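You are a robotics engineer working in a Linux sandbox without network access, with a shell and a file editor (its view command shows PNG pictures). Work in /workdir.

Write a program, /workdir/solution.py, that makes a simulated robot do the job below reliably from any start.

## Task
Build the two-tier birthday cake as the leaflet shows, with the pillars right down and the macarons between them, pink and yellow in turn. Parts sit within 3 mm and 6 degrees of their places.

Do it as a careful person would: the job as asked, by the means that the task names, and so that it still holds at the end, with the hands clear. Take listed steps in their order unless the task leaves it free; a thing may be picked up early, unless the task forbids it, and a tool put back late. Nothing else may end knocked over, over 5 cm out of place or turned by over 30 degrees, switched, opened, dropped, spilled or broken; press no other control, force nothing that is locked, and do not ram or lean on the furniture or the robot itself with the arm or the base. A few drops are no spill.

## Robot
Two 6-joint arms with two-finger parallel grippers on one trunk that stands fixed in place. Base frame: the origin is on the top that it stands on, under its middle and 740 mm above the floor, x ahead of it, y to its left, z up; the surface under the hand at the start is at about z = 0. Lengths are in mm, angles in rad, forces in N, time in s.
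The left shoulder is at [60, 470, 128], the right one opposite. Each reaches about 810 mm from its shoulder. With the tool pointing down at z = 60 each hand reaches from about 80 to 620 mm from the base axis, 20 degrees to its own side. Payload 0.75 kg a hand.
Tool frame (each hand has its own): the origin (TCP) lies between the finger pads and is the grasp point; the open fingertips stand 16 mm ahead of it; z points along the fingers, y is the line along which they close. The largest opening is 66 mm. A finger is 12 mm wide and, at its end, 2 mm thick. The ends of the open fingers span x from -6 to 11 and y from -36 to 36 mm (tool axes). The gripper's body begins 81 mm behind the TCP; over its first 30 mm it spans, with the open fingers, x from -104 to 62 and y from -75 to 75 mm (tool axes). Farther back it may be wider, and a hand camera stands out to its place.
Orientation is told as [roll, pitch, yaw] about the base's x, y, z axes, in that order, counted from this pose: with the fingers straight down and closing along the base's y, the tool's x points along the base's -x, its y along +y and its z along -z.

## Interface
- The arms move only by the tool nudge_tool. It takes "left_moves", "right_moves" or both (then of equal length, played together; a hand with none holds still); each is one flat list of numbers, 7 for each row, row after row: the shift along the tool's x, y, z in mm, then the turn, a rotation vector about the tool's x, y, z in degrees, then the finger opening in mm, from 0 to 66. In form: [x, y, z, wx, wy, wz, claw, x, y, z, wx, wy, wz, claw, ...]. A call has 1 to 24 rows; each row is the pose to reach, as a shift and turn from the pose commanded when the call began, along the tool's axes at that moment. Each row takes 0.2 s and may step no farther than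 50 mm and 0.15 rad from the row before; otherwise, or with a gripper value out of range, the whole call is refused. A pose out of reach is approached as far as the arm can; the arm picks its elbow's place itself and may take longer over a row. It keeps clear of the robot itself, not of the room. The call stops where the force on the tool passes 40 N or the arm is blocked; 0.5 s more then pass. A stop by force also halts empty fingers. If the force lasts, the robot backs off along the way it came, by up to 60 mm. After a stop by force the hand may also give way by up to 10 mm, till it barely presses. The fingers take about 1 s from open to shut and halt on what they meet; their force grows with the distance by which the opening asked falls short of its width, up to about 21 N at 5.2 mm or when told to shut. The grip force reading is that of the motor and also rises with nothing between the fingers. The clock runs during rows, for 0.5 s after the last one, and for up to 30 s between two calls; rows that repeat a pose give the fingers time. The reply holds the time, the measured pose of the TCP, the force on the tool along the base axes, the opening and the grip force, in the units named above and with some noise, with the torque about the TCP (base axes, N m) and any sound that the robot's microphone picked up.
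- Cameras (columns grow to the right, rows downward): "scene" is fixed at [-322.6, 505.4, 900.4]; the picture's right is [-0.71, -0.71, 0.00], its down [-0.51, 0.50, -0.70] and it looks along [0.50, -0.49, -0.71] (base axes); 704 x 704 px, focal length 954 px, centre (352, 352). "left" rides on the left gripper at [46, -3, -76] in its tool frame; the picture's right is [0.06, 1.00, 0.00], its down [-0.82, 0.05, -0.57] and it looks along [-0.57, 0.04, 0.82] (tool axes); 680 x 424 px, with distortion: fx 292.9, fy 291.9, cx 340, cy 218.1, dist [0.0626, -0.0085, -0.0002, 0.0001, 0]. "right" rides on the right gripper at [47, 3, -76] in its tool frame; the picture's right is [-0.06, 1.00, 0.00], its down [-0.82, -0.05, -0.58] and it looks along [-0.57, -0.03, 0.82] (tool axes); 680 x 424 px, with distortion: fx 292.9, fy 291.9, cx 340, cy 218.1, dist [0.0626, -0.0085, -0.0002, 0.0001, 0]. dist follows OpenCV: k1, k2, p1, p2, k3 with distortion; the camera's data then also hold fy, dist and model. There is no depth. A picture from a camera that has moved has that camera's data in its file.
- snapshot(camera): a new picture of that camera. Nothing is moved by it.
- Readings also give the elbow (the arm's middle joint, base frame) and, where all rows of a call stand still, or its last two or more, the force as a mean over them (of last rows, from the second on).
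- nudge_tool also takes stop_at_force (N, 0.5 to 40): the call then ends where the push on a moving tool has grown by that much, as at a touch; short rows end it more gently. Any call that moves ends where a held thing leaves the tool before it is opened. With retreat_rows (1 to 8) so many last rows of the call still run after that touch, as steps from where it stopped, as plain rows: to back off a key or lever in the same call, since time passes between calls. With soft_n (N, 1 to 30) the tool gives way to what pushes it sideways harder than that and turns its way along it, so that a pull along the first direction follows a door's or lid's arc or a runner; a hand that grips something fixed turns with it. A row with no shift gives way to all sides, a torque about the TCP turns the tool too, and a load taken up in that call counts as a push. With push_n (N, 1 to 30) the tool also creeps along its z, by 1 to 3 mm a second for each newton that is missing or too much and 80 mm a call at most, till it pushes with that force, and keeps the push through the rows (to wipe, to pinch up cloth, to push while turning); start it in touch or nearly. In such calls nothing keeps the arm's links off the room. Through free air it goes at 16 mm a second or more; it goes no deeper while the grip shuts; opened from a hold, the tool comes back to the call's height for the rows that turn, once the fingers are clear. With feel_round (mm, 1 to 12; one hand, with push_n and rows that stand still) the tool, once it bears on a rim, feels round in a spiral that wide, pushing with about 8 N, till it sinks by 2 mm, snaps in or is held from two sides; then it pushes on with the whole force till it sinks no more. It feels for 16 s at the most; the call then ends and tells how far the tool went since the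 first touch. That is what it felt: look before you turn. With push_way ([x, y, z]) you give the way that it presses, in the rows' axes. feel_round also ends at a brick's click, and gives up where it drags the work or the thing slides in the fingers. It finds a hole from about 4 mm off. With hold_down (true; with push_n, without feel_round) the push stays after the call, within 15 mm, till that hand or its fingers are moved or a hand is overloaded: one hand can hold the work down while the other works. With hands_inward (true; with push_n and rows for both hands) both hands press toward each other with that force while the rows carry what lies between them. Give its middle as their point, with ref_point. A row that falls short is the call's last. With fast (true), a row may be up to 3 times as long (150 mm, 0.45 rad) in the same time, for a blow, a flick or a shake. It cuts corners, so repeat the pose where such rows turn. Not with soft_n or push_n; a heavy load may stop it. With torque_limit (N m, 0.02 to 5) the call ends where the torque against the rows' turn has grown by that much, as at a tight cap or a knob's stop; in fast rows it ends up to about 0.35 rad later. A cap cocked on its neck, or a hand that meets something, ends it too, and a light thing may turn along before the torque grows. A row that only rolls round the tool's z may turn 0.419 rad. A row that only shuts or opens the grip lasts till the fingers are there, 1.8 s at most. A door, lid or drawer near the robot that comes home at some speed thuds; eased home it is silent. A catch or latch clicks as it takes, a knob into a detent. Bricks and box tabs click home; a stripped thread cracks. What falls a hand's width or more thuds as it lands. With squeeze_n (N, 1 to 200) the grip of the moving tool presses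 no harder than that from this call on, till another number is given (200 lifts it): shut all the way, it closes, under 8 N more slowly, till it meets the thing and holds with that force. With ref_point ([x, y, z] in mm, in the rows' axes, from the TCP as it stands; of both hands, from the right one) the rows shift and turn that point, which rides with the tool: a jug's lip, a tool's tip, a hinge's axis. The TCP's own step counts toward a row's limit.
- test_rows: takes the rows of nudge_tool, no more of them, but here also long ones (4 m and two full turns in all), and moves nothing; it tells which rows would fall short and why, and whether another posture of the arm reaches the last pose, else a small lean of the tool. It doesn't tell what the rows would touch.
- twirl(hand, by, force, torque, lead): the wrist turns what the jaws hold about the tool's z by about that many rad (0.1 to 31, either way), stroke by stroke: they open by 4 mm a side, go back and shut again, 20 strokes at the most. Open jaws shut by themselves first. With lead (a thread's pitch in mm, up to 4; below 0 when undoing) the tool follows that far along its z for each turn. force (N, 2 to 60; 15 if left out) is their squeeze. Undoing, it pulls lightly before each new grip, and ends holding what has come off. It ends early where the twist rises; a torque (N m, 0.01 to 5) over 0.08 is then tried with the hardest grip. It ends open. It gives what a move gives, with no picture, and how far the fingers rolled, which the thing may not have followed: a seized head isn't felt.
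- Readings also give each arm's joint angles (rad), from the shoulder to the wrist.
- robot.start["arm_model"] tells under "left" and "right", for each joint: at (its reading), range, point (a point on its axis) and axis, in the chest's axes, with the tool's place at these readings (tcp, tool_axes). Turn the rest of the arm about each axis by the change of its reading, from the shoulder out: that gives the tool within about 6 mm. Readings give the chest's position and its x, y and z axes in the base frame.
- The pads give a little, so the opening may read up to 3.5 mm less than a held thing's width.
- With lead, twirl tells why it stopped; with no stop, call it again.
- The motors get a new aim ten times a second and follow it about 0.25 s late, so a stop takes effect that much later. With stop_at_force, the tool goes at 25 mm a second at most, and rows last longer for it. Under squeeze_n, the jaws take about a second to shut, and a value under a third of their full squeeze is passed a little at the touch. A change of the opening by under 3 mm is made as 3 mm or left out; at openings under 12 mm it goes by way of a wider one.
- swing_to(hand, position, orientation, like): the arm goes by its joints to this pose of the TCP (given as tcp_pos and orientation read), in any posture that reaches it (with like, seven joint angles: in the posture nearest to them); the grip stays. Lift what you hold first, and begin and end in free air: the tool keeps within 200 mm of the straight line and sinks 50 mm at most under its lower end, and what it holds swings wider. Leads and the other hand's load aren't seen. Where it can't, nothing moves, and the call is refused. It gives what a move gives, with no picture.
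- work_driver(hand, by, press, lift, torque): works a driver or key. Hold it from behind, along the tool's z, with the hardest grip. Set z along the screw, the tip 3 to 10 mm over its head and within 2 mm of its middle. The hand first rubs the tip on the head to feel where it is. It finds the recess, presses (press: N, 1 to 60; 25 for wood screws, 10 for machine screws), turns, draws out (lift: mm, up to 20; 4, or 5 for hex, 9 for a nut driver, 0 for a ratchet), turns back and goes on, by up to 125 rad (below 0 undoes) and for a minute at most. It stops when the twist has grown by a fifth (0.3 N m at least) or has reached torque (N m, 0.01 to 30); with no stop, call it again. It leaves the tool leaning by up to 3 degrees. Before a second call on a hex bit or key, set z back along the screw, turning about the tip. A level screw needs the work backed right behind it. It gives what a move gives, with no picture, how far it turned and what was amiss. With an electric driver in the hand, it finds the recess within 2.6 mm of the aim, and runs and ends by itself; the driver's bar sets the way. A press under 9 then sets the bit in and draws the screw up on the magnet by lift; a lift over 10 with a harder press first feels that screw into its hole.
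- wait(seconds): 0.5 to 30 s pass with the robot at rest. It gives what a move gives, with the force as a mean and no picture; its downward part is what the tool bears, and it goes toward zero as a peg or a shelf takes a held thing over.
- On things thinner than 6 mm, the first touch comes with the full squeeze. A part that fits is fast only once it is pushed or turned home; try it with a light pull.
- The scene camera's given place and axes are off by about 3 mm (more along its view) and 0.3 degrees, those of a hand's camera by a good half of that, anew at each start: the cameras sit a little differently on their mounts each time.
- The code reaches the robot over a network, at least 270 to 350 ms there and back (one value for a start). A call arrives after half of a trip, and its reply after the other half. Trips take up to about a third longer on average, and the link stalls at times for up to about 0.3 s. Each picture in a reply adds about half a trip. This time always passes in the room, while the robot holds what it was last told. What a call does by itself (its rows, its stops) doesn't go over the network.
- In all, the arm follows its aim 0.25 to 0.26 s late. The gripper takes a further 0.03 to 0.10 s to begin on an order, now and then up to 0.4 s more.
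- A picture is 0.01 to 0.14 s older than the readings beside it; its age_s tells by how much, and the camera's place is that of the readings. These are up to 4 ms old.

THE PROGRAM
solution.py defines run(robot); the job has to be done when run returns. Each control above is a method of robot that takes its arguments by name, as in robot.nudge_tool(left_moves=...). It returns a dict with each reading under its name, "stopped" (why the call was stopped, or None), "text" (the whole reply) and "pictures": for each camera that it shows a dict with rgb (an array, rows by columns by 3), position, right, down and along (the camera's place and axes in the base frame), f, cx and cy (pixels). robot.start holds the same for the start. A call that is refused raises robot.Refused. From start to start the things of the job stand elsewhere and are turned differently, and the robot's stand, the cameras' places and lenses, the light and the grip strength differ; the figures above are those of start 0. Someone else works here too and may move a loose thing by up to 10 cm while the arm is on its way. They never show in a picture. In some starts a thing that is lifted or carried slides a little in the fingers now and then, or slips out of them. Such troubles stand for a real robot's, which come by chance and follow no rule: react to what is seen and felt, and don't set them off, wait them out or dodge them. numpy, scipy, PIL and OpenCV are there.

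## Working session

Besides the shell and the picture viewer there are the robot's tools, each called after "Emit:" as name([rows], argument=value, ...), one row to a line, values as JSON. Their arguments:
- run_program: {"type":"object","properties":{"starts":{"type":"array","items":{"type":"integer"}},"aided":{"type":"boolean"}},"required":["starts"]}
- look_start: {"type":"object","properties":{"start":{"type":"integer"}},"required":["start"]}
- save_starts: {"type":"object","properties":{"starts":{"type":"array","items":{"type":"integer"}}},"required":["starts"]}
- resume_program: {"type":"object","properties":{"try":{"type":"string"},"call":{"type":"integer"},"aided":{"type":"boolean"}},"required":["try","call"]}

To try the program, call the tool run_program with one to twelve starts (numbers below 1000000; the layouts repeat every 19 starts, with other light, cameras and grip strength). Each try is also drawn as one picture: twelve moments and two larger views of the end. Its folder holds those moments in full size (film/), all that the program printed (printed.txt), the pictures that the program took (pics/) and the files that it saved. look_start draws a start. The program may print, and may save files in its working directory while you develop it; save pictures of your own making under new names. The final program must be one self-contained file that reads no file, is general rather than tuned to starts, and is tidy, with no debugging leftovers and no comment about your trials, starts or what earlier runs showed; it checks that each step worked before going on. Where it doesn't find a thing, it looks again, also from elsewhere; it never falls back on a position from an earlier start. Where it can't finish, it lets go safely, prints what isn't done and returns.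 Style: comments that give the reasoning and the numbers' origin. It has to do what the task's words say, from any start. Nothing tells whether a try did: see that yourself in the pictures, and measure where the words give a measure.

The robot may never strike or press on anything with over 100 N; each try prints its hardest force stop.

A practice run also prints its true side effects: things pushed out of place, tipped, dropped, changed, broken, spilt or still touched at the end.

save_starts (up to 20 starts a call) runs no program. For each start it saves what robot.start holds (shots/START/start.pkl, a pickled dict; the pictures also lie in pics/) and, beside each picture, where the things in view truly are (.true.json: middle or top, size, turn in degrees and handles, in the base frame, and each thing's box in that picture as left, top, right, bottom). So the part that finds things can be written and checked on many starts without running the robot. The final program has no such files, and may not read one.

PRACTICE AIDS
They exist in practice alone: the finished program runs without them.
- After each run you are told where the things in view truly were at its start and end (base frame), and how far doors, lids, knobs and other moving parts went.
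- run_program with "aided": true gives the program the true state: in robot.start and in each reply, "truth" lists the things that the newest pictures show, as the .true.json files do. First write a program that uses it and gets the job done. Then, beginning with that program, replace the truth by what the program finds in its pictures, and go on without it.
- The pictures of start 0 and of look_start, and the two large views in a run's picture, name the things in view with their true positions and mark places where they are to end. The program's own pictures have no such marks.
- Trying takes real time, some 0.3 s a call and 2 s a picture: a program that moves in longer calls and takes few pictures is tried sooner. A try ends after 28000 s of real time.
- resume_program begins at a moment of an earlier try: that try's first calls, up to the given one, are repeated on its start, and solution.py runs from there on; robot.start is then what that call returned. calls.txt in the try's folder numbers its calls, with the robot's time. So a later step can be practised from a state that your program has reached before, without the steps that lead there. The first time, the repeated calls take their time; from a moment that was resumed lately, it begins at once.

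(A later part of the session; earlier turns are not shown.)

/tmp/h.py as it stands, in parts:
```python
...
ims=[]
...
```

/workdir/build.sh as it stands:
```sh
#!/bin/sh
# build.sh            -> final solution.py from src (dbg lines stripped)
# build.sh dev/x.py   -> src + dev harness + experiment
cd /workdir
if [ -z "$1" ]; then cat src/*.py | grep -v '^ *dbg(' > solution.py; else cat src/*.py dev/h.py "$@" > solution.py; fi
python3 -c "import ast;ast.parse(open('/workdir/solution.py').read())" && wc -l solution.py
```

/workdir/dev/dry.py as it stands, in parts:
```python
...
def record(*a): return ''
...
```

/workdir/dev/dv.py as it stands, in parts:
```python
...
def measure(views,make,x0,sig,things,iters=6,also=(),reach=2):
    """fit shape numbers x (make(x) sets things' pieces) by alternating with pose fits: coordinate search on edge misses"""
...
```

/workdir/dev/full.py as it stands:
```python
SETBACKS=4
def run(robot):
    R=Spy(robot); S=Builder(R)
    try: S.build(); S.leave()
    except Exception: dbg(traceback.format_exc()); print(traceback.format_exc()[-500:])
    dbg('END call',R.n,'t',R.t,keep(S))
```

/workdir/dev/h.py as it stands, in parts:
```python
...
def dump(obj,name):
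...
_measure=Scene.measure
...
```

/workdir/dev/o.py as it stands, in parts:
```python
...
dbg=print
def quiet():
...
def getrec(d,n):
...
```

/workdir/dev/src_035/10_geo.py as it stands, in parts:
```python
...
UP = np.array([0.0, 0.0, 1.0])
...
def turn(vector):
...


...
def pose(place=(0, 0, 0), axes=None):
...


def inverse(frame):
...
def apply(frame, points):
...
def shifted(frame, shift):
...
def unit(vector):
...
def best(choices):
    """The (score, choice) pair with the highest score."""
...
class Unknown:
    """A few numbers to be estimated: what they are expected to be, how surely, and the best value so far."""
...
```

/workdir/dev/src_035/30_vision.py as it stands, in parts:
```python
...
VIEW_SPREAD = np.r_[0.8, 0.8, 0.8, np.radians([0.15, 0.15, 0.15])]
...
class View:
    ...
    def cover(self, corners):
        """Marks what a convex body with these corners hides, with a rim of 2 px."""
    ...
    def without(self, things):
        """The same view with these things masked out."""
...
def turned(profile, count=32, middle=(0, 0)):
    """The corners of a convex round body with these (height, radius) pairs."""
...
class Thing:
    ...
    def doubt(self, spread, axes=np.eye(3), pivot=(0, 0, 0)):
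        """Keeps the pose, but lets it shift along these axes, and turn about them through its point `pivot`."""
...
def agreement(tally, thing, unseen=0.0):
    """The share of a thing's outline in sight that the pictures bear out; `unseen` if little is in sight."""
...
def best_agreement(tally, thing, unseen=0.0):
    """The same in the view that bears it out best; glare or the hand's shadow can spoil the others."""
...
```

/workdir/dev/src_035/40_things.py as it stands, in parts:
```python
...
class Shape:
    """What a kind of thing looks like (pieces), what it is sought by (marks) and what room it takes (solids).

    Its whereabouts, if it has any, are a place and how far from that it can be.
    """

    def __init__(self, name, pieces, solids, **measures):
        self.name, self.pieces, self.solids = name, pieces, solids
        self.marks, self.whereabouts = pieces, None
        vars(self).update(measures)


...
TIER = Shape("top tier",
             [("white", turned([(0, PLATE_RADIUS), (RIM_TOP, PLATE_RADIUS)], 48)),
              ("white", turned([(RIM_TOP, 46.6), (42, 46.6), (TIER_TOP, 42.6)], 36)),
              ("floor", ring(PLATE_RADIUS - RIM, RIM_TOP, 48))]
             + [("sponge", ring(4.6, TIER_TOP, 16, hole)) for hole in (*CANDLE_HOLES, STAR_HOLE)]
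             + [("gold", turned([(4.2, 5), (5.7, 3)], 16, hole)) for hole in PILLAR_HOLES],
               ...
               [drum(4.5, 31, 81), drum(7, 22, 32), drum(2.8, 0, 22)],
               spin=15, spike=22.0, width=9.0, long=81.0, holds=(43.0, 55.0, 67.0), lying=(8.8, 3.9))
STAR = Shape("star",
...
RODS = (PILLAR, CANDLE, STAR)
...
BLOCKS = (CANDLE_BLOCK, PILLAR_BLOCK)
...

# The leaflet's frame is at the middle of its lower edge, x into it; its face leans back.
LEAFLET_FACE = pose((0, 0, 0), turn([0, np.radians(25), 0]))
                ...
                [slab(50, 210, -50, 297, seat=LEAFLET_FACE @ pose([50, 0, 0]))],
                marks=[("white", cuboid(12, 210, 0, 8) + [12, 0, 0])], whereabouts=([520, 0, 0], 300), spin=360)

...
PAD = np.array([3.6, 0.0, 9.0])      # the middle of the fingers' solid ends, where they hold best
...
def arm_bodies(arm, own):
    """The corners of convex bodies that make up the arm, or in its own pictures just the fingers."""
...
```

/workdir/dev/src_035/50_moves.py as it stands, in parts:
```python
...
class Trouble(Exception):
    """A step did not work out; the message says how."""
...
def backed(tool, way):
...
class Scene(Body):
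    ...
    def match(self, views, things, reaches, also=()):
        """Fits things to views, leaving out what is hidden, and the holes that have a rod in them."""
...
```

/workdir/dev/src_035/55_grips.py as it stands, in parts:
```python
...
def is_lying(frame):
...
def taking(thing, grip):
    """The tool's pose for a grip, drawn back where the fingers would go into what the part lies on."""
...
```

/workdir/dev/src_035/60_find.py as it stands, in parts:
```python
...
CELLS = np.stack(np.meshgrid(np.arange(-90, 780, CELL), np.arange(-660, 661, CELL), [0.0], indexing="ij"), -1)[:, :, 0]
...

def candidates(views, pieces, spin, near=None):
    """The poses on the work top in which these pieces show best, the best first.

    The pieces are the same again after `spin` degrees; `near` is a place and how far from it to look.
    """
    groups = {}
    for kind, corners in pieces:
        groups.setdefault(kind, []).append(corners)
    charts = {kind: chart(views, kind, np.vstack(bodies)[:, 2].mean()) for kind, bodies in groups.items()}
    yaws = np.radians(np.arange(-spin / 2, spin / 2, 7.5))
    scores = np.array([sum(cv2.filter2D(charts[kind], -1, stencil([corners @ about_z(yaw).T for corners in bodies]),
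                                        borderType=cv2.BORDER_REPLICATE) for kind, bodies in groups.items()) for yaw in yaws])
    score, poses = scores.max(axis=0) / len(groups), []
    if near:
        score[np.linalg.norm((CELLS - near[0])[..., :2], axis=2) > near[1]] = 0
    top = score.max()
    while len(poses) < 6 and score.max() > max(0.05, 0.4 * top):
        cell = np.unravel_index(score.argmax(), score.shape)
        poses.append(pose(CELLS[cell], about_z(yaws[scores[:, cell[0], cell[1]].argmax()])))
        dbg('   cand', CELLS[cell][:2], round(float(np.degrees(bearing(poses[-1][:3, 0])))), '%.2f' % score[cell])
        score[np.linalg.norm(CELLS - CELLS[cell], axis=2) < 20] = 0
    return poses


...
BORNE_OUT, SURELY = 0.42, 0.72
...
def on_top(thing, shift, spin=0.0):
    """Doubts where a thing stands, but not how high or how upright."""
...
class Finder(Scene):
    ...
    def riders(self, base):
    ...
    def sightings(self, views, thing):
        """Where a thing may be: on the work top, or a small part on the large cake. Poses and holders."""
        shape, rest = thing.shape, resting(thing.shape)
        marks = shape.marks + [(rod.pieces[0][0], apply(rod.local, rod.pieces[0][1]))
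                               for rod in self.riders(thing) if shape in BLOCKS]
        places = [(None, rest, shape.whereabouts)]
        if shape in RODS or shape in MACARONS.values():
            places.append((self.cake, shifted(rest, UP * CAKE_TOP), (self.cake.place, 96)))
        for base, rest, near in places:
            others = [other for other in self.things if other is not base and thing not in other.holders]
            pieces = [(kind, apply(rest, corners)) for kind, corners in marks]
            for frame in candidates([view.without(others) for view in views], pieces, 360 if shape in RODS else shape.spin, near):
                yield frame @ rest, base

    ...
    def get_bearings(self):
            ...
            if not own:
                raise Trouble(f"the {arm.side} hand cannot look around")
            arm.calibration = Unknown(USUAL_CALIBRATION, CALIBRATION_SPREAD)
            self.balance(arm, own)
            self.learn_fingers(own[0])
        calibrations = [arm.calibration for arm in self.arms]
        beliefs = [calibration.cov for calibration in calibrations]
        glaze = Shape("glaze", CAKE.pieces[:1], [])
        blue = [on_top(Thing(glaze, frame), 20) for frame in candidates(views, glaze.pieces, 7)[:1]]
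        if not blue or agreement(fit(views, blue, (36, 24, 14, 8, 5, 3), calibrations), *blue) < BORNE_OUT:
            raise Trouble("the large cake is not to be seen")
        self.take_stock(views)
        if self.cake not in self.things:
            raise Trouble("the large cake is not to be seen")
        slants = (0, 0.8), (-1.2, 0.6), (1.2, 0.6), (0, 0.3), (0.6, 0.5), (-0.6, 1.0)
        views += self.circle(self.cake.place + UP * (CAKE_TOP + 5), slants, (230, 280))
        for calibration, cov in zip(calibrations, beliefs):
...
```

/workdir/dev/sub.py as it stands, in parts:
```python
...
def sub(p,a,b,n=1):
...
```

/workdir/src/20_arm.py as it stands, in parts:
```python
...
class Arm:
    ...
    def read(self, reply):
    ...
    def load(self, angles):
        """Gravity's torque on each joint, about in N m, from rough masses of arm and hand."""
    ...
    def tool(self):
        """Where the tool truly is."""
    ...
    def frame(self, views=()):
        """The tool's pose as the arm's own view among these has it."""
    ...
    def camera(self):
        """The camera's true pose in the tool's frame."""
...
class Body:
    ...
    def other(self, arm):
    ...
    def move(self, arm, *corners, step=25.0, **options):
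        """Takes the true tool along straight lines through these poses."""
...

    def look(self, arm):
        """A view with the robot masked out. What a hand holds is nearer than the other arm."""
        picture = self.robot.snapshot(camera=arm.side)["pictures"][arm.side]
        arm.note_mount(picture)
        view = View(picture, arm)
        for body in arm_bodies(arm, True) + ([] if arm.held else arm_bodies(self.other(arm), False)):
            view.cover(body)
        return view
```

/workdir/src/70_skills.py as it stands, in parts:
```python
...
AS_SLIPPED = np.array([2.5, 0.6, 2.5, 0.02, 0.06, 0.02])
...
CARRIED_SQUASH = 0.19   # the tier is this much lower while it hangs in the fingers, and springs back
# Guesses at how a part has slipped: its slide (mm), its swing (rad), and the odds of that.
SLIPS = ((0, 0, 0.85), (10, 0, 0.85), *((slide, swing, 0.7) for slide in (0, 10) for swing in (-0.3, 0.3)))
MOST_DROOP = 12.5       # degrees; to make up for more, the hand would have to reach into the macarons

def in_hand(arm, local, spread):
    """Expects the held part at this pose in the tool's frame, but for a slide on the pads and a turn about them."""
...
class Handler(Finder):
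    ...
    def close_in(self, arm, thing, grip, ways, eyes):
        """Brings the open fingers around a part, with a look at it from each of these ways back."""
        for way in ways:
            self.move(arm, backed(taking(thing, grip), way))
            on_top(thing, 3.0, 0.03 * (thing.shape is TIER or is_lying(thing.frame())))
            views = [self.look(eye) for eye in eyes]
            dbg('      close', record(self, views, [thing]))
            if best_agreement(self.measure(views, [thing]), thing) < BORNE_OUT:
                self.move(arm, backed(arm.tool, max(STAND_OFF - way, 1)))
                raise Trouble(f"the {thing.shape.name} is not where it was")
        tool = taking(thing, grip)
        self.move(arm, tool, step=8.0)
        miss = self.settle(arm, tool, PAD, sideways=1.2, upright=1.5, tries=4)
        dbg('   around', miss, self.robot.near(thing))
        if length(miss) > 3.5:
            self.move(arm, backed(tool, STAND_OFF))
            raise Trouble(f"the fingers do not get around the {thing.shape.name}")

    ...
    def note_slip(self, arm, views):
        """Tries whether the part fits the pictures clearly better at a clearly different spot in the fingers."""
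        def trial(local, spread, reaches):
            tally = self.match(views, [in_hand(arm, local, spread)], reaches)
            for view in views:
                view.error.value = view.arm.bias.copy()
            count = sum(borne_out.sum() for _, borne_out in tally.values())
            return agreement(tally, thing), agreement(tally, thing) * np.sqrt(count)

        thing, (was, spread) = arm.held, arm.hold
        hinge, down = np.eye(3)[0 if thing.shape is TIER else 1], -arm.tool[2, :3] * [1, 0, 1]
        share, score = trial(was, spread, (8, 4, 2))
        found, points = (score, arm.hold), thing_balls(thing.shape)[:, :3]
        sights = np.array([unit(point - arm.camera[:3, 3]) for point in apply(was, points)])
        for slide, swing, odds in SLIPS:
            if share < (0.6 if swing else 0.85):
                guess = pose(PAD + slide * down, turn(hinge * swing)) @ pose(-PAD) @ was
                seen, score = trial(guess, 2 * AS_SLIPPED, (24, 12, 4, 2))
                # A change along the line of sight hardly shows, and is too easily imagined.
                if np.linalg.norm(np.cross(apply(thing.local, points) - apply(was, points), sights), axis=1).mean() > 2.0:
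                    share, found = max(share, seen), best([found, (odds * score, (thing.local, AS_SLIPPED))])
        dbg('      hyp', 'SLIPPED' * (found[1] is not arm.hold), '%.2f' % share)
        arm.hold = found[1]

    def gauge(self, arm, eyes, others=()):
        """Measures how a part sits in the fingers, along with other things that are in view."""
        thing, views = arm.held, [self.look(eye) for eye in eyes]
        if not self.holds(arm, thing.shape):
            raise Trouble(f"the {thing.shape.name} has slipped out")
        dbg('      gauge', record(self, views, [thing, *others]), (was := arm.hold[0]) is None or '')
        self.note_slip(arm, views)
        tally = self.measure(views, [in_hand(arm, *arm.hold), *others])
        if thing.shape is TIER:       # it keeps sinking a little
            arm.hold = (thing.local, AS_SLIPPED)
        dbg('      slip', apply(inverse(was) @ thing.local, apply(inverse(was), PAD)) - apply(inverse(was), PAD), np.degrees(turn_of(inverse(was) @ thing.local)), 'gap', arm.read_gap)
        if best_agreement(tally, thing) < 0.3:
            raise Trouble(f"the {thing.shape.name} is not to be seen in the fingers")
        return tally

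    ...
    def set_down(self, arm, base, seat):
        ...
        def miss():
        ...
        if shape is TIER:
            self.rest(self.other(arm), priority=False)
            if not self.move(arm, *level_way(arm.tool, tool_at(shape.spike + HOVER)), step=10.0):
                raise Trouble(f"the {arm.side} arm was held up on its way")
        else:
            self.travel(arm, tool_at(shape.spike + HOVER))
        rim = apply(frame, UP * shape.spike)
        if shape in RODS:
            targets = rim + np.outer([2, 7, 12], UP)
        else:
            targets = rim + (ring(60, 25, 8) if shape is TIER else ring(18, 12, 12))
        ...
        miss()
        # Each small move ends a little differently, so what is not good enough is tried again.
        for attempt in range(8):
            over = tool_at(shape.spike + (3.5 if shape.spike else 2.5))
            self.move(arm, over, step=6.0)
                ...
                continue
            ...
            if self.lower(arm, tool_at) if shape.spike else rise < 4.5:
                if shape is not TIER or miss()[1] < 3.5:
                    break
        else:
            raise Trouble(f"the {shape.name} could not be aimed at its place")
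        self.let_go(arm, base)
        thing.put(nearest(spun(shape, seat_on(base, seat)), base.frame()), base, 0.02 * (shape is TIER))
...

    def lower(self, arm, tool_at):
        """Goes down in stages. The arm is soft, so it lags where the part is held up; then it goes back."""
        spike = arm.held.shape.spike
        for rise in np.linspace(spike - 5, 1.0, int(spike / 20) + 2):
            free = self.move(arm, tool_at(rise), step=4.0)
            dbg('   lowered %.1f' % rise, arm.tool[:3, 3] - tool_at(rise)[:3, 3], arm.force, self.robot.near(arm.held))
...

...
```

```bash
cd /workdir && cat > dev/cb.py <<'E'
"""cb.py : replays close-in sequences with variants; reference = in-hand pose from helper gauges with wide prior"""
import sys,re,glob,multiprocessing as mp
exec(open('/workdir/dev/o.py').read()); quiet(); cv2.setNumThreads(1)
RUNS=os.environ.get('RUNS','035').split()
def jobs():
    J=[]
    for r in RUNS:
        for d in sorted(glob.glob('/workdir/runs/%s_*'%r)):
            for blk in open(d+'/dbg.txt').read().split('PICK ')[1:]:
                blk=blk.split('!!!')[0]
                c=[int(n) for n in re.findall(r'close rec(\d+)',blk)]; g=[int(n) for n in re.findall(r'gauge rec(\d+)',blk)]
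                if len(c)==3 and len(g)>=3: J.append((d,c,g[:3],' '.join(blk.split('\n')[0].split()[:-3])))
    return J
def fresh(d,c,unmask):
    S,V,th,T=getrec(d,c[0]); arm=V[0].arm; views=[V[0]]
    for n in c[1:]:
        v=getrec(d,n)[1][0]; v.arm=arm; v.cached=(None,None); views.append(v)
    for v in views:
        if unmask:
            v.blocked[:]=0; arm.angles=v.angles; arm.gap=v.gap; arm.bias=v.error.value.copy()
            for b in arm_bodies(arm,True): v.cover(b)
    arm.bias=np.zeros(6)
    return S,arm,th[0],views
def seq(d,c,var):
    S,arm,t,views=fresh(d,c,var!='old'); ag=[]
    for k,v in enumerate(views):
        v.error=Unknown(np.zeros(6),VIEW_SPREAD); v.error.value+=arm.bias
        spin=0.03*is_lying(t.frame()); group=[t]
        if var in('old','unmask'): on_top(t,3.0,spin)
        elif var=='z': t.doubt([3,3,1.5,0,0,spin])
        elif var=='z1': t.doubt([3,3,1.5,0,0,spin] if k==0 else [1,1,.7,0,0,spin])
        elif var in('blk','blk1'):
            if t.holder and t.holder.shape in BLOCKS:
                s=1 if k==0 or var=='blk' else .4
                t.holder.doubt(np.array([3,3,1.5,0,0,.01])*s); on_top(t,0.5); group=[t,t.holder]+[on_top(r,0.3) for r in S.riders(t.holder) if r is not t]
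            else: t.doubt([3,3,1.5,0,0,spin] if k==0 or var=='blk' else [1,1,.7,0,0,spin])
        ta=_measure(S,[v],group); ag.append(agreement(ta,t))
    return ag,apply(inverse(views[-1].tool),apply(t.frame(),UP*getattr(t.shape,'holds',[10])[0])),views[-1].angles
def one(j):
  try:
    d,c,g,nm=j; out=dict(d=d[-2:],c=c,nm=nm)
    for var in VARS: out[var]=seq(d,c,var)[:2]
    # reference: correction of the in-hand pose
    cor=[]
    for n in g[1:]:
        S,V,th,T=getrec(d,n); arm=V[0].arm; t=th[0]; was=arm.hold[0]
        if len(V)<2 or arm.hold[1][0]>1: continue
        in_hand(arm,was,np.array([4,.6,4,.01,.01,.01])); ta=_measure(S,V,th,(16,12,7,4,2))
        p=UP*getattr(t.shape,'holds',[10])[0]; cor.append(apply(t.local,p)-apply(was,p))
    out['ref']=out['old'][1]+np.mean(cor,0) if cor else None
    out['refsd']=np.abs(np.diff(cor,axis=0)).max() if len(cor)>1 else 9
    return out
  except Exception: traceback.print_exc()
VARS=sys.argv[1].split(',')
if __name__=='__main__':
    J=[j for j in jobs() if os.environ.get('ONLY','') in j[3]]
    with mp.Pool(2) as p: R=[o for o in p.map(one,J,4) if o]
    pickle.dump(R,open('/tmp/cb.pkl','wb'))
    for nm in ('pillar','macaron','star','candle'):
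        r=[o for o in R if nm in o['nm'] and o['ref'] is not None]
        for var in VARS if r else []:
            e=np.array([(o[var][1]-o['ref'])[[0,2]] for o in r]); a=np.array([o[var][0] for o in r]); n=np.linalg.norm(e,axis=1)
            print('%-8s %-7s n%3d agree %.3f min %.2f  err mean'%(nm,var,len(r),a.mean(),a.min()),e.mean(0),'sd',e.std(0),'p90 %.1f max %.1f'%(np.percentile(n,90),n.max()),[(r[i]['d'],r[i]['c'][0]) for i in np.argsort(-n)[:3]])
E
export OMP_NUM_THREADS=1 OPENBLAS_NUM_THREADS=1; time python3 dev/cb.py old,unmask,z,z1,blk,blk1
```

```text
pillar   old     n 48 agree 0.874 min 0.66  err mean [-0.58  0.5 ] sd [0.41 0.68] p90 1.6 max 2.4 [('57', 23), ('62', 2), ('57', 16)]
pillar   unmask  n 48 agree 0.874 min 0.66  err mean [-0.58  0.5 ] sd [0.41 0.68] p90 1.6 max 2.4 [('57', 23), ('62', 2), ('57', 16)]
pillar   z       n 48 agree 0.872 min 0.68  err mean [-0.77  0.79] sd [0.38 0.57] p90 1.8 max 2.1 [('64', 23), ('62', 18), ('64', 2)]
pillar   z1      n 48 agree 0.877 min 0.68  err mean [-0.44  0.34] sd [0.42 0.65] p90 1.6 max 2.1 [('62', 25), ('62', 2), ('61', 26)]
pillar   blk     n 48 agree 0.876 min 0.66  err mean [-0.16 -0.05] sd [0.42 0.6 ] p90 1.1 max 2.6 [('62', 2), ('62', 25), ('64', 23)]
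pillar   blk1    n 48 agree 0.876 min 0.66  err mean [-0.14 -0.05] sd [0.42 0.61] p90 1.1 max 2.6 [('62', 2), ('62', 25), ('57', 23)]
macaron  old     n 51 agree 0.956 min 0.73  err mean [-0.1  -0.67] sd [0.65 0.97] p90 1.5 max 5.1 [('65', 44), ('59', 42), ('64', 30)]
macaron  unmask  n 51 agree 0.956 min 0.73  err mean [-0.1  -0.67] sd [0.65 0.97] p90 1.5 max 5.1 [('65', 44), ('59', 42), ('64', 30)]
macaron  z       n 51 agree 0.961 min 0.72  err mean [ 0.06 -1.09] sd [0.67 0.86] p90 1.9 max 5.4 [('65', 44), ('59', 42), ('60', 79)]
macaron  z1      n 51 agree 0.957 min 0.72  err mean [-0.07 -0.76] sd [0.66 0.91] p90 1.6 max 5.1 [('65', 44), ('59', 42), ('60', 79)]
macaron  blk     n 51 agree 0.961 min 0.72  err mean [ 0.06 -1.09] sd [0.67 0.86] p90 1.9 max 5.4 [('65', 44), ('59', 42), ('60', 79)]
macaron  blk1    n 51 agree 0.957 min 0.72  err mean [-0.07 -0.76] sd [0.66 0.91] p90 1.6 max 5.1 [('65', 44), ('59', 42), ('60', 79)]
star     old     n 11 agree 0.832 min 0.69  err mean [-0.43  0.19] sd [0.64 0.53] p90 1.3 max 2.5 [('58', 73), ('60', 97), ('72', 78)]
star     unmask  n 11 agree 0.831 min 0.70  err mean [-0.43  0.19] sd [0.65 0.52] p90 1.3 max 2.5 [('58', 73), ('60', 97), ('72', 78)]
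star     z       n 11 agree 0.829 min 0.68  err mean [-0.43  0.23] sd [0.63 0.5 ] p90 1.1 max 2.5 [('58', 73), ('72', 78), ('60', 97)]
star     z1      n 11 agree 0.829 min 0.68  err mean [-0.43  0.22] sd [0.65 0.48] p90 1.1 max 2.5 [('58', 73), ('60', 97), ('72', 78)]
star     blk     n 11 agree 0.829 min 0.68  err mean [-0.43  0.23] sd [0.63 0.5 ] p90 1.1 max 2.5 [('58', 73), ('72', 78), ('60', 97)]
star     blk1    n 11 agree 0.829 min 0.68  err mean [-0.43  0.22] sd [0.65 0.48] p90 1.1 max 2.5 [('58', 73), ('60', 97), ('72', 78)]
candle   old     n 46 agree 0.823 min 0.47  err mean [-0.05  0.16] sd [0.54 1.28] p90 2.6 max 3.4 [('59', 91), ('60', 119), ('70', 76)]
candle   unmask  n 46 agree 0.825 min 0.53  err mean [-0.01  0.06] sd [0.47 1.39] p90 2.3 max 4.8 [('70', 76), ('59', 91), ('60', 119)]
candle   z       n 46 agree 0.831 min 0.57  err mean [ 0.27 -0.7 ] sd [0.38 1.2 ] p90 1.8 max 7.1 [('70', 76), ('63', 92), ('70', 105)]
candle   z1      n 46 agree 0.832 min 0.56  err mean [ 0.12 -0.36] sd [0.34 1.04] p90 1.4 max 5.4 [('70', 76), ('70', 105), ('61', 78)]
candle   blk     n 46 agree 0.825 min 0.57  err mean [ 0.14 -0.29] sd [0.45 1.4 ] p90 1.8 max 7.3 [('70', 76), ('63', 92), ('70', 105)]
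candle   blk1    n 46 agree 0.825 min 0.54  err mean [ 0.12 -0.24] sd [0.44 1.37] p90 1.6 max 7.3 [('70', 76), ('70', 105), ('70', 121)]
real	3m2.791s
user	5m50.372s
sys	0m5.975s
```

```bash
cd /workdir && python3 - <<'E'
import pickle,numpy as np
np.set_printoptions(suppress=True,precision=1,linewidth=200)
R=pickle.load(open('/tmp/cb.pkl','rb'))
for o in R:
    if 'candle' in o['nm'] and o['ref'] is not None or ('macaron' in o['nm'] and o['ref'] is not None and np.abs(o['old'][1]-o['ref']).max()>2):
        print(o['d'],o['c'][0],o['nm'][-14:],'refsd %.1f'%o['refsd'],' '.join('%s %.2f %s'%(v,np.mean(o[v][0]),(o[v][1]-o['ref'])[[0,2]]) for v in ('old','z1','blk','blk1')))
E
```

```text
57 81 e left h43/45s refsd 0.0 old 0.76 [ 0.1 -0.3] z1 0.75 [ 0.2 -0.5] blk 0.76 [ 0.  -0.2] blk1 0.75 [ 0.  -0.2]
57 95 e left h43/45s refsd 0.1 old 0.80 [ 0.  -0.2] z1 0.80 [ 0.1 -0.4] blk 0.80 [-0.   0.4] blk1 0.80 [-0.   0.3]
57 102 le left h43/30 refsd 0.2 old 0.84 [-0.1  0.1] z1 0.83 [-0.1 -0. ] blk 0.84 [-0.3  0.6] blk1 0.84 [-0.4  0.7]
58 81 le left h43/30 refsd 0.9 old 0.78 [-0.3  2.1] z1 0.79 [0.  0.9] blk 0.79 [0.2 1.1] blk1 0.79 [0.1 1.1]
58 90 le left h43/75 refsd 0.1 old 0.79 [0.2 0.8] z1 0.79 [0.2 0.4] blk 0.79 [-0.7  1.4] blk1 0.79 [-0.7  1.1]
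58 98 e left h43/45s refsd 0.6 old 0.75 [-0.1 -0.3] z1 0.74 [-0.1 -0.4] blk 0.76 [ 0.4 -1.2] blk1 0.75 [ 0.3 -1.1]
58 105 e left h43/30s refsd 0.1 old 0.73 [-0.1  0.4] z1 0.74 [ 0.2 -0.2] blk 0.72 [-0.2  0.9] blk1 0.73 [-0.2  0.9]
59 42 n right h13/-0 refsd 1.4 old 1.00 [ 0.1 -3.3] z1 1.00 [ 0.1 -3.4] blk 0.99 [ 0.2 -3.7] blk1 1.00 [ 0.1 -3.4]
59 82 le left h43/67 refsd 0.3 old 0.84 [ 0.3 -1. ] z1 0.85 [-0.1 -0.2] blk 0.82 [ 0.5 -1.5] blk1 0.83 [ 0.5 -1.6]
59 91 e right h43/45 refsd 0.4 old 0.63 [-1.   3.2] z1 0.69 [-0.3  0.9] blk 0.69 [ 0.3 -0.6] blk1 0.69 [ 0.3 -0.6]
59 99 le left h43/45 refsd 0.3 old 0.76 [ 0.6 -0.4] z1 0.77 [ 0.8 -0.7] blk 0.76 [0.6 0.1] blk1 0.76 [0.5 0.1]
59 106 le left h43/30 refsd 0.1 old 0.85 [-0.6  0.4] z1 0.88 [-0.4 -0.1] blk 0.86 [-0.5  0.3] blk1 0.86 [-0.5  0.3]
60 33 n left h14/15s refsd 0.9 old 0.93 [ 0.5 -2.1] z1 0.93 [ 0.2 -1.4] blk 0.92 [ 0.2 -1.4] blk1 0.93 [ 0.2 -1.4]
60 104 e left h43/45s refsd 0.2 old 0.77 [-0.8  2.5] z1 0.82 [-0.2  0.8] blk 0.78 [ 0.4 -0.7] blk1 0.78 [ 0.4 -0.7]
60 119 e left h43/45s refsd 0.3 old 0.76 [-0.9  2.7] z1 0.81 [-0.2  0.8] blk 0.81 [0.  0.1] blk1 0.81 [0.  0.1]
60 126 le left h43/30 refsd 0.3 old 0.85 [-0.1  1.8] z1 0.86 [0.4 0.4] blk 0.85 [0.1 1.1] blk1 0.85 [0.2 1. ]
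61 78 le left h43/58 refsd 0.4 old 0.81 [ 0.5 -1.9] z1 0.82 [ 0.4 -1.7] blk 0.80 [ 0.5 -1.7] blk1 0.80 [ 0.5 -1.8]
61 85 le left h43/75 refsd 0.1 old 0.76 [ 0.7 -2.5] z1 0.89 [ 0.2 -0.5] blk 0.86 [-0.2  0.7] blk1 0.87 [-0.1  0.4]
61 93 le left h43/45 refsd 0.5 old 0.86 [ 0.4 -1. ] z1 0.86 [ 0.3 -0.8] blk 0.85 [ 0.4 -1.1] blk1 0.84 [ 0.3 -0.7]
61 100 e left h43/30s refsd 0.1 old 0.91 [ 0.4 -0. ] z1 0.91 [0.3 0.1] blk 0.92 [0.3 0.2] blk1 0.92 [0.2 0.3]
63 76 le left h43/58 refsd 0.2 old 0.84 [ 0.2 -0.9] z1 0.84 [ 0.  -0.8] blk 0.81 [ 0.3 -1.4] blk1 0.81 [ 0.3 -1.5]
63 85 le left h43/30 refsd 0.3 old 0.93 [-0.4  1.2] z1 0.93 [-0.3  0.8] blk 0.93 [-0.3  0.7] blk1 0.93 [-0.3  0.9]
63 92 e right h43/45 refsd 0.8 old 0.84 [ 0.5 -1.6] z1 0.84 [ 0.4 -1.5] blk 0.85 [ 0.6 -1.9] blk1 0.84 [ 0.4 -1.5]
63 99 le left h43/45 refsd 0.2 old 0.79 [-0.1  0.1] z1 0.80 [ 0.1 -0.4] blk 0.79 [0.  0.1] blk1 0.79 [-0.   0.2]
63 106 e left h43/30s refsd 0.2 old 0.92 [-0.4  1. ] z1 0.93 [-0.2  0.3] blk 0.93 [-0.6  1.5] blk1 0.93 [-0.6  1.5]
64 81 le left h43/30 refsd 0.1 old 0.90 [-0.5  0.4] z1 0.91 [-0.1 -0.4] blk 0.90 [-0.  -0.7] blk1 0.90 [-0.1 -0.5]
64 89 le left h43/58 refsd 1.2 old 0.79 [ 0.3 -1.1] z1 0.79 [ 0.2 -1.1] blk 0.77 [-0.4  0.2] blk1 0.78 [-0.4  0.2]
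64 97 le left h43/45 refsd 0.2 old 0.85 [-0.1 -0.8] z1 0.85 [-0.  -1.1] blk 0.84 [ 0.3 -1.6] blk1 0.85 [ 0.2 -1.5]
64 104 le left h43/30 refsd 0.2 old 0.88 [-0.4  0.2] z1 0.88 [-0.2 -0.6] blk 0.88 [-0.1 -0.6] blk1 0.88 [-0.2 -0.3]
65 44 n right h13/0s refsd 0.1 old 0.99 [-0.1 -5.1] z1 0.99 [-0.1 -5.1] blk 0.99 [ 0.  -5.4] blk1 0.99 [-0.1 -5.1]
65 74 le left h43/45 refsd 0.3 old 0.87 [0.1 0.3] z1 0.86 [0.3 0.1] blk 0.86 [ 0.5 -0.3] blk1 0.85 [ 0.6 -0.6]
65 82 le left h43/30 refsd 0.5 old 0.86 [0.  0.5] z1 0.86 [0.1 0.3] blk 0.87 [-0.   0.8] blk1 0.87 [-0.   0.8]
65 89 e right h43/45 refsd 0.3 old 0.80 [ 1.2 -1.3] z1 0.79 [ 1. -1.] blk 0.80 [ 1.2 -1.3] blk1 0.79 [ 1. -1.]
65 97 le left h43/45 refsd 0.2 old 0.94 [-0.7  0.5] z1 0.95 [-0.6  0.3] blk 0.94 [-0.5  0.2] blk1 0.94 [-0.6  0.3]
65 104 le left h43/30 refsd 0.2 old 0.85 [0.  0.5] z1 0.85 [0.1 0.2] blk 0.85 [-0.   0.6] blk1 0.85 [-0.   0.7]
68 83 le left h43/45 refsd 0.0 old 0.80 [ 0.1 -0. ] z1 0.79 [ 0.1 -0.1] blk 0.77 [ 0.5 -0.9] blk1 0.77 [ 0.5 -0.9]
68 90 le left h43/75 refsd 0.0 old 0.89 [-0.1 -0.4] z1 0.88 [ 0.1 -0.9] blk 0.84 [-0.3  0.4] blk1 0.84 [-0.3  0.4]
68 98 le left h43/45 refsd 0.1 old 0.78 [-0.1  0.5] z1 0.78 [-0.   0.2] blk 0.77 [ 0.3 -0.4] blk1 0.77 [ 0.3 -0.4]
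68 105 le left h43/30 refsd 0.1 old 0.84 [-0.   0.4] z1 0.85 [ 0.3 -0.5] blk 0.84 [ 0.3 -0.3] blk1 0.84 [ 0.3 -0.2]
70 76 le left h43/58 refsd 12.5 old 0.55 [-1.8  2. ] z1 0.59 [ 0.5 -5.3] blk 0.59 [ 1.3 -7.2] blk1 0.58 [ 1.4 -7.2]
70 97 le left h43/30 refsd 0.4 old 0.91 [0.3 2.5] z1 0.92 [0.7 1.3] blk 0.91 [0.8 1. ] blk1 0.92 [0.8 1.1]
70 105 e right h43/45 refsd 0.2 old 0.87 [ 0.6 -1.9] z1 0.86 [ 0.6 -1.9] blk 0.86 [ 0.5 -1.8] blk1 0.86 [ 0.6 -1.9]
70 113 e left h43/45s refsd 0.2 old 0.89 [-1.  1.] z1 0.90 [-0.4 -0.7] blk 0.90 [-0.5 -0.4] blk1 0.90 [-0.5 -0.1]
70 121 e left h43/30s refsd 0.3 old 0.93 [-0.3  1.6] z1 0.93 [-0.1  1. ] blk 0.92 [-0.3  1.9] blk1 0.92 [-0.3  1.9]
72 87 e left h43/45s refsd 0.1 old 0.83 [ 0.3 -0.8] z1 0.83 [ 0.2 -0.4] blk 0.83 [ 0.1 -0.1] blk1 0.83 [ 0.1 -0.1]
72 97 le left h43/30 refsd 0.6 old 0.76 [-0.2 -0.2] z1 0.77 [-0.1 -0.4] blk 0.77 [-0.1 -0.5] blk1 0.77 [-0.1 -0.4]
72 106 e right h43/45 refsd 0.3 old 0.83 [ 0.8 -1.5] z1 0.84 [ 0.7 -1.2] blk 0.84 [ 0.8 -1.6] blk1 0.84 [ 0.7 -1.2]
72 114 e left h43/45s refsd 0.2 old 0.79 [ 0.8 -0.9] z1 0.78 [ 0.8 -1. ] blk 0.78 [0.3 0.6] blk1 0.78 [0.4 0.5]
72 122 le left h43/30 refsd 0.0 old 0.87 [-0.2 -0.1] z1 0.87 [-0.2 -0.3] blk 0.87 [-0.2  0. ] blk1 0.87 [-0.3  0. ]
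```

```bash
cd /workdir && export OMP_NUM_THREADS=1 OPENBLAS_NUM_THREADS=1 && cat > /tmp/a.py <<'E'
exec(open('/workdir/dev/o.py').read()); quiet()
d='/workdir/runs/035_start70'
for n in (79,80,81,85,86,89,94,100,101):
    S,V,th,T=getrec(d,n); arm=V[0].arm; t=th[0]; was=arm.hold[0]; out=[]
    sight=unit(PAD-arm.camera[:3,3])
    for s in (0,-4,-8,-12,4,8):
        ta=S.match(V,[in_hand(arm,shifted(was,s*sight),AS_SLIPPED)],(12,7,4,2))
        for v in V: v.error.value=v.arm.bias.copy()
        cnt=sum(b.sum() for _,b in ta.values())
        out.append('%d: %.2f %.1f (%.1f)'%(s,agreement(ta,t),agreement(ta,t)*np.sqrt(cnt),(apply(t.local,UP*43)-apply(was,UP*43))@sight))
    print(n,' | '.join(out))
E
python3 /tmp/a.py
```

```text
79 0: 0.61 5.7 (-0.4) | -4: 0.54 4.9 (-3.4) | -8: 0.65 6.5 (-8.8) | -12: 0.70 7.2 (-11.0) | 4: 0.54 4.7 (1.9) | 8: 0.43 3.4 (5.4)
80 0: 0.45 3.9 (-1.0) | -4: 0.71 8.0 (-8.1) | -8: 0.75 8.7 (-9.1) | -12: 0.74 8.4 (-9.5) | 4: 0.30 2.1 (4.6) | 8: 0.12 0.5 (7.6)
81 0: 0.30 2.1 (1.8) | -4: 0.69 7.7 (-7.3) | -8: 0.74 8.5 (-8.7) | -12: 0.72 8.1 (-9.3) | 4: 0.30 2.1 (4.8) | 8: 0.26 1.6 (6.8)
85 0: 0.39 3.3 (1.9) | -4: 0.40 3.3 (-2.0) | -8: 0.62 6.3 (-10.4) | -12: 0.61 6.2 (-11.4) | 4: 0.37 3.1 (3.5) | 8: 0.27 1.9 (7.3)
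86 0: 0.40 3.4 (-0.4) | -4: 0.41 3.4 (-4.3) | -8: 0.66 6.8 (-8.7) | -12: 0.52 5.0 (-12.5) | 4: 0.31 2.3 (2.4) | 8: 0.28 2.0 (4.5)
89 0: 0.60 6.2 (-0.1) | -4: 0.56 5.7 (-0.9) | -8: 0.58 5.8 (-8.6) | -12: 0.48 4.5 (-10.0) | 4: 0.57 5.7 (1.9) | 8: 0.51 4.9 (5.1)
94 0: 0.60 6.5 (-0.9) | -4: 0.58 6.2 (-0.7) | -8: 0.40 3.5 (-7.2) | -12: 0.35 2.8 (-12.7) | 4: 0.45 4.2 (5.3) | 8: 0.42 3.8 (6.5)
100 0: 0.88 8.8 (-1.4) | -4: 0.85 8.2 (-2.6) | -8: 0.88 8.7 (-3.7) | -12: 0.91 8.9 (-5.0) | 4: 0.89 9.0 (-0.3) | 8: 0.85 8.3 (0.8)
101 0: 0.72 7.1 (-0.6) | -4: 0.73 7.3 (-1.1) | -8: 0.48 3.9 (-9.6) | -12: 0.39 2.9 (-11.9) | 4: 0.73 7.4 (-0.1) | 8: 0.42 3.3 (3.7)
```

```bash
cd /workdir && for s in 61 63 57 68; do echo == $s; grep -v MOVED runs/035_start$s/dbg.txt | awk '/=== STEP/{exit} {print}' | grep -i 'leaflet'; python3 - <<E
exec(open('/workdir/dev/o.py').read()); quiet()
S,V,th,T=load('/workdir/runs/035_start$s/rec001.pkl')
for k in T:
    if 'leaf' in k or 'card' in k or 'instr' in k: print(k,T[k])
print(list(T))
E
done; grep -c 'test leaflet' runs/035_*/dbg.txt | head -3; grep -h 'test leaflet' runs/03[35]_*/dbg.txt | awk '{print $(NF)}' | tr -d '[]' | sort -n | tr '\n' ' '
```

```text
== 61
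      test leaflet [ 720.63 -142.9     0.  ] 96 [0.5]
      test leaflet [ 677.51 -120.66   -0.  ] -83 [0.13]
      test leaflet [ 707.29 -118.18   -0.  ] -82 [0.12]
      test leaflet [ 694.27 -144.73    0.  ] 96 [0.32]
      test leaflet [ 673.95 -147.87   -0.  ] 96 [0.42]
      test leaflet [ 666.78 -119.9    -0.  ] -83 [0.14]
      test leaflet [ 723.24 -141.95    0.  ] 96 [0.29]
      test leaflet [ 797.5  -130.15   -0.  ] 92 [0.19]
      test leaflet [ 777.55 -116.84   -0.  ] -90 [0.11]
      test leaflet [ 725.85 -115.56    0.  ] -81 [0.07]
      test leaflet [ 718.2  -140.64   -0.  ] 96 [0.22]
      test leaflet [ 700.98 -122.78    0.  ] -83 [0.1]
      test leaflet [ 711.   -136.91    0.  ] 98 [0.19]
   LOST leaflet 0.29110512129380056
cake leaflet [{'name': 'cake leaflet', 'centre': [627.0, 38.0, 133.0], 'size': [420.0, 193.0, 265.0], 'yaw': -94.0, 'tilt': 0, 'foot_top_z': [0.0, 265.0]}]
['pink macaron', 'steel riser ring', 'large blue cake', 'small white cake', 'gold star topper', 'red candle', 'white cake pillar', 'yellow macaron', 'pillar block', 'cake leaflet']
== 63
      test leaflet [ 737.  -170.4   -0. ] 91 [0.21]
      test leaflet [ 758.4  -148.47   -0.  ] -91 [0.16]
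      test leaflet [ 760.66 -172.09    0.  ] 85 [0.09]
      test leaflet [ 760.95 -148.98   -0.  ] -89 [0.22]
      test leaflet [ 718.47 -165.16   -0.  ] 92 [0.26]
      test leaflet [ 721.88 -150.58   -0.  ] -92 [0.15]
   LOST leaflet 0.26217228464419473
      test leaflet [537.2  23.4  -0. ] -2 [0.65]
      test leaflet [553.64  21.39  -0.  ] -179 [0.23]
      test leaflet [537.36  20.5   -0.  ] -2 [0.69]
      test leaflet [553.05  17.5    0.  ] -178 [0.18]
      test leaflet [538.07  33.43  -0.  ] -1 [0.46]
      test leaflet [565.64  33.84   0.  ] 179 [0.1]
cake leaflet [{'name': 'cake leaflet', 'centre': [622.0, 15.0, 133.0], 'size': [420.0, 193.0, 265.0], 'yaw': -93.0, 'tilt': 0, 'foot_top_z': [0.0, 265.0]}]
['white cake pillar', 'red candle', 'yellow macaron', 'pink macaron', 'large blue cake', 'pillar block', 'small white cake', 'gold star topper', 'steel riser ring', 'cake leaflet', 'candle block']
== 57
      test leaflet [ 456.92 -137.8     0.  ] -3 [0.66]
      test leaflet [ 471.31 -136.3    -0.  ] -179 [0.06]
      test leaflet [ 457.5  -141.94    0.  ] -2 [0.51]
      test leaflet [ 474.44 -160.82   -0.  ] -180 [0.1]
      test leaflet [ 459.37 -114.32    0.  ] -3 [0.48]
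      test leaflet [ 472.71 -116.82   -0.  ] 179 [0.12]
      test leaflet [ 458.78 -138.52   -0.  ] -3 [0.73]
cake leaflet [{'name': 'cake leaflet', 'centre': [552.0, -142.0, 133.0], 'size': [420.0, 193.0, 265.0], 'yaw': -93.0, 'tilt': 0, 'foot_top_z': [0.0, 265.0]}]
['candle block', 'large blue cake', 'pink macaron', 'small white cake', 'gold star topper', 'yellow macaron', 'red candle', 'white cake pillar', 'steel riser ring', 'cake leaflet']
== 68
      test leaflet [506.35 -88.99  -0.  ] -1 [0.69]
      test leaflet [522.97 -90.98   0.  ] 180 [0.17]
      test leaflet [ 616.86 -284.35    0.  ] -98 [0.14]
      test leaflet [504.8 -82.2   0. ] -1 [0.63]
      test leaflet [518.8  -72.04   0.  ] -180 [0.17]
      test leaflet [504.99 -91.35   0.  ] -1 [0.67]
      test leaflet [505.99 -86.93  -0.  ] -2 [0.72]
cake leaflet [{'name': 'cake leaflet', 'centre': [582.0, -85.0, 133.0], 'size': [420.0, 193.0, 265.0], 'yaw': -92.0, 'tilt': 0, 'foot_top_z': [0.0, 265.0]}]
['small white cake', 'red candle', 'yellow macaron', 'large blue cake', 'steel riser ring', 'gold star topper', 'pink macaron', 'white cake pillar', 'pillar block', 'candle block', 'cake leaflet']
runs/035_start57/dbg.txt:8
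runs/035_start58/dbg.txt:8
runs/035_start59/dbg.txt:2
0.06 0.06 0.07 0.09 0.1 0.1 0.1 0.1 0.1 0.11 0.11 0.12 0.12 0.12 0.13 0.13 0.14 0.14 0.14 0.15 0.15 0.16 0.16 0.17 0.17 0.17 0.18 0.19 0.19 0.19 0.19 0.19 0.19 0.2 0.2 0.21 0.21 0.21 0.22 0.22 0.22 0.23 0.23 0.23 0.23 0.24 0.25 0.25 0.26 0.26 0.27 0.29 0.31 0.31 0.32 0.33 0.33 0.35 0.37 0.39 0.39 0.41 0.42 0.45 0.46 0.47 0.48 0.5 0.51 0.52 0.52 0.53 0.53 0.57 0.58 0.59 0.6 0.63 0.63 0.63 0.64 0.65 0.65 0.66 0.66 0.67 0.67 0.69 0.69 0.69 0.7 0.71 0.72 0.72 0.73 0.73 0.73 0.74 0.75 0.75 0.76 0.77 0.77 0.77 0.78 0.78 0.78 0.78 0.78 0.79 0.79 0.8 0.81 0.81 0.81 0.81 0.82 0.82 0.82 0.83 0.83 0.83 0.83 0.83 0.83 0.84 0.84 0.84 0.86 0.86 0.88 0.88 0.88 0.89 0.89 0.89 0.89 0.89 0.9 0.9 0.91 0.91 0.91 0.92 0.92 0.93 0.93 0.94 
```

```bash
cd /workdir && cat dev/sub.py && python3 - <<'E'
exec(open('/workdir/dev/sub.py').read())
sub('20_','''    def look(self, arm):
        """A view with the robot masked out. What a hand holds is nearer than the other arm."""''','''    def look(self, arm, worker=None):
        """A view with the robot masked out. To the working hand, its work is nearer than the other arm."""''')
sub('20_','''([] if arm.held else arm_bodies(self.other(arm), False))''','''([] if arm is worker else arm_bodies(self.other(arm), False))''')
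sub('40_','''    Its whereabouts, if it has any, are a place and how far from that it can be.
    """''','''    Its whereabouts are a place, how far from that it can be, and within how many degrees it can be turned.
    """''')
sub('40_','''        self.marks, self.whereabouts = pieces, None
''','''        self.marks, self.whereabouts = pieces, ([0, 0, 0], np.inf, 360)
''')
sub('40_','''# The leaflet's frame is at the middle of its lower edge, x into it; its face leans back.''','''# The leaflet's frame is at the middle of its lower edge, x into it. It faces the robot and leans back.''')
sub('40_','whereabouts=([520, 0, 0], 300)','whereabouts=([520, 0, 0], 300, 75)')
sub('40_','holds=(43.0, 55.0, 67.0)','holds=(45.0, 56.0, 67.0)')
sub('60_','''def candidates(views, pieces, spin, near=None):
    """The poses on the work top in which these pieces show best, the best first.

    The pieces are the same again after `spin` degrees; `near` is a place and how far from it to look.
    """''','''def candidates(views, pieces, place, radius, sweep):
    """The poses in which these pieces show best, the best first: around a place, and turned within `sweep` degrees."""''')
sub('60_','np.arange(-spin / 2, spin / 2, 7.5)','np.arange(-sweep / 2, sweep / 2, 7.5)')
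sub('60_','''    if near:
        score[np.linalg.norm((CELLS - near[0])[..., :2], axis=2) > near[1]] = 0
''','''    score[np.linalg.norm((CELLS - place)[..., :2], axis=2) > radius] = 0
''')
sub('60_','''(self.cake.place, 96)))
        for base, rest, near in places:
''','''(self.cake.place, 96, 360)))
        for base, rest, (place, radius, sweep) in places:
''')
sub('60_','''            for frame in candidates([view.without(others) for view in views], pieces, 360 if shape in RODS else shape.spin, near):
''','''            sweep = sweep if is_lying(rest) else min(sweep, shape.spin)
            for frame in candidates([view.without(others) for view in views], pieces, place, radius, sweep):
''')
sub('60_','candidates(views, glaze.pieces, 7)','candidates(views, glaze.pieces, *glaze.whereabouts[:2], 7)')
sub('70_','''        for way in ways:
            self.move(arm, backed(taking(thing, grip), way))
            on_top(thing, 3.0, 0.03 * (thing.shape is TIER or is_lying(thing.frame())))
            views = [self.look(eye) for eye in eyes]
            dbg('      close', record(self, views, [thing]))
            if best_agreement(self.measure(views, [thing]), thing) < BORNE_OUT:
''','''        # A rod's distance hardly shows from the side; that of its block and the other rods in it does.
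        base = thing.holder if getattr(thing.holder, "shape", None) in BLOCKS else thing
        for way in ways:
            self.move(arm, backed(taking(thing, grip), way))
            doubt = 3.0 if way == ways[0] else 1.5
            group = [on_top(base, doubt, 0.01 * doubt * (base.shape.spin > 15 or is_lying(base.frame())))]
            group += [on_top(rod, 0.4) for rod in self.riders(base)]
            views = [self.look(eye, arm) for eye in eyes]
            # Far from the cake an arm may be 1.5 mm higher or lower than is thought; that must not pass for distance.
            views[0].error.cov[:3, :3] += np.outer(arm.tool[2, :3], arm.tool[2, :3]) * 1.5 ** 2 * (len(eyes) == 1)
            dbg('      close', record(self, views, [thing, *(other for other in group if other is not thing)]))
            if best_agreement(self.measure(views, group), thing) < BORNE_OUT:
''')
sub('70_','upright=1.5, tries=4)','upright=1.5, tries=6)')
sub('70_','thing, views = arm.held, [self.look(eye) for eye in eyes]','thing, views = arm.held, [self.look(eye, arm) for eye in eyes]')
sub('70_','''# Guesses at how a part has slipped: its slide (mm), its swing (rad), and the odds of that.
SLIPS = ((0, 0, 0.85), (10, 0, 0.85), *((slide, swing, 0.7) for slide in (0, 10) for swing in (-0.3, 0.3)))
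''','''# Guesses at how a part has slipped: its slide down and away from the camera (mm), its swing (rad), and the odds of that.
SLIPS = ((0, 0, 0, 0.85), (10, 0, 0, 0.85), (0, -8, 0, 0.7), (0, 8, 0, 0.7),
         *((slide, 0, swing, 0.7) for slide in (0, 10) for swing in (-0.3, 0.3)))
''')
sub('70_','''        for slide, swing, odds in SLIPS:
            if share < (0.6 if swing else 0.85):
                guess = pose(PAD + slide * down, turn(hinge * swing)) @ pose(-PAD) @ was
                seen, score = trial(guess, 2 * AS_SLIPPED, (24, 12, 4, 2))
                # A change along the line of sight hardly shows, and is too easily imagined.
                if np.linalg.norm(np.cross(apply(thing.local, points) - apply(was, points), sights), axis=1).mean() > 2.0:
                    share, found = max(share, seen), best([found, (odds * score, (thing.local, AS_SLIPPED))])
''','''        for slide, away, swing, odds in SLIPS:
            if share < (0.6 if swing or away else 0.85):
                pivot = PAD + slide * down + away * unit(PAD - arm.camera[:3, 3])
                seen, score = trial(pose(pivot, turn(hinge * swing)) @ pose(-PAD) @ was, 2 * AS_SLIPPED, (24, 12, 4, 2))
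                # A change along the line of sight hardly shows, and is too easily imagined.
                if np.linalg.norm(np.cross(apply(thing.local, points) - apply(was, points), sights), axis=1).mean() < 2.0:
                    seen, odds = 0, 0.58
                share, found = max(share, seen), best([found, (odds * score, (thing.local, AS_SLIPPED))])
''')
sub('70_','targets = rim + np.outer([2, 7, 12], UP)','targets = rim + np.outer([2, 7, 12, 22, 30], UP)')
sub('70_','''        for attempt in range(8):
            over =''','''        misses = 0
        for attempt in range(8):
            if misses > 2:
                raise Trouble(f"the {shape.name} does not go into its place")
            over =''')
sub('70_','''                if shape is not TIER or miss()[1] < 3.5:
                    break
''','''                if shape is not TIER or miss()[1] < 3.5:
                    break
            if shape.spike:       # it was held up, so it is not quite where it was thought to be
                arm.hold, misses = (thing.local, AS_SLIPPED), misses + 1
''')
sub('70_','''        """Goes down in stages. The arm is soft, so it lags where the part is held up; then it goes back."""
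        spike = arm.held.shape.spike
        for rise in np.linspace(spike - 5, 1.0, int(spike / 20) + 2):
''','''        """Goes down in stages, short ones at first. The arm gives about 1 mm for each newton, so it lags
        where the part is held up, well before that dents the cake; then it goes back."""
        spike = arm.held.shape.spike
        for rise in [spike - way for way in (5, 9, 13, 28, 43) if way < spike - 2] + [1.0]:
''')
E
cat dev/dv.py | head; ./build.sh dev/full.py
```

```text
import glob
def _p(p): return '/workdir/'+p if '/' in p else glob.glob('/workdir/src/'+p+'*')[0]
def sub(p,a,b,n=1):
    p=_p(p); s=open(p).read(); assert s.count(a)>=1,(p,a); open(p,'w').write(s.replace(a,b) if n==0 else s.replace(a,b,n))
def cut(p,a,b,new):
    """replace from the start of a up to (not including) b; b=None means to the end"""
    p=_p(p); s=open(p).read(); i=s.index(a); j=len(s) if b is None else s.index(b,i); open(p,'w').write(s[:i]+new+s[j:])
"""dev helpers: load src modules, draw overlays"""
import sys,os,glob,pickle,json
import numpy as np, cv2
np.set_printoptions(suppress=True,linewidth=200,precision=2)
for f in sorted(glob.glob('/workdir/src/*.py')): exec(compile(open(f).read(),f,'exec'))
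exec(open('/workdir/dev/h.py').read()); SAVE_FITS=False
def overlay(view,things,views=None,sc=2,box=None):
    im=cv2.resize(np.clip(view.rgb,0,255).astype(np.uint8),None,fx=sc,fy=sc,interpolation=cv2.INTER_CUBIC)[...,::-1].copy()
    for t in things:
        fr=t.drawn(views or [view]); pts,nr,num=outline(view,t.pieces,fr)
2247 solution.py
```

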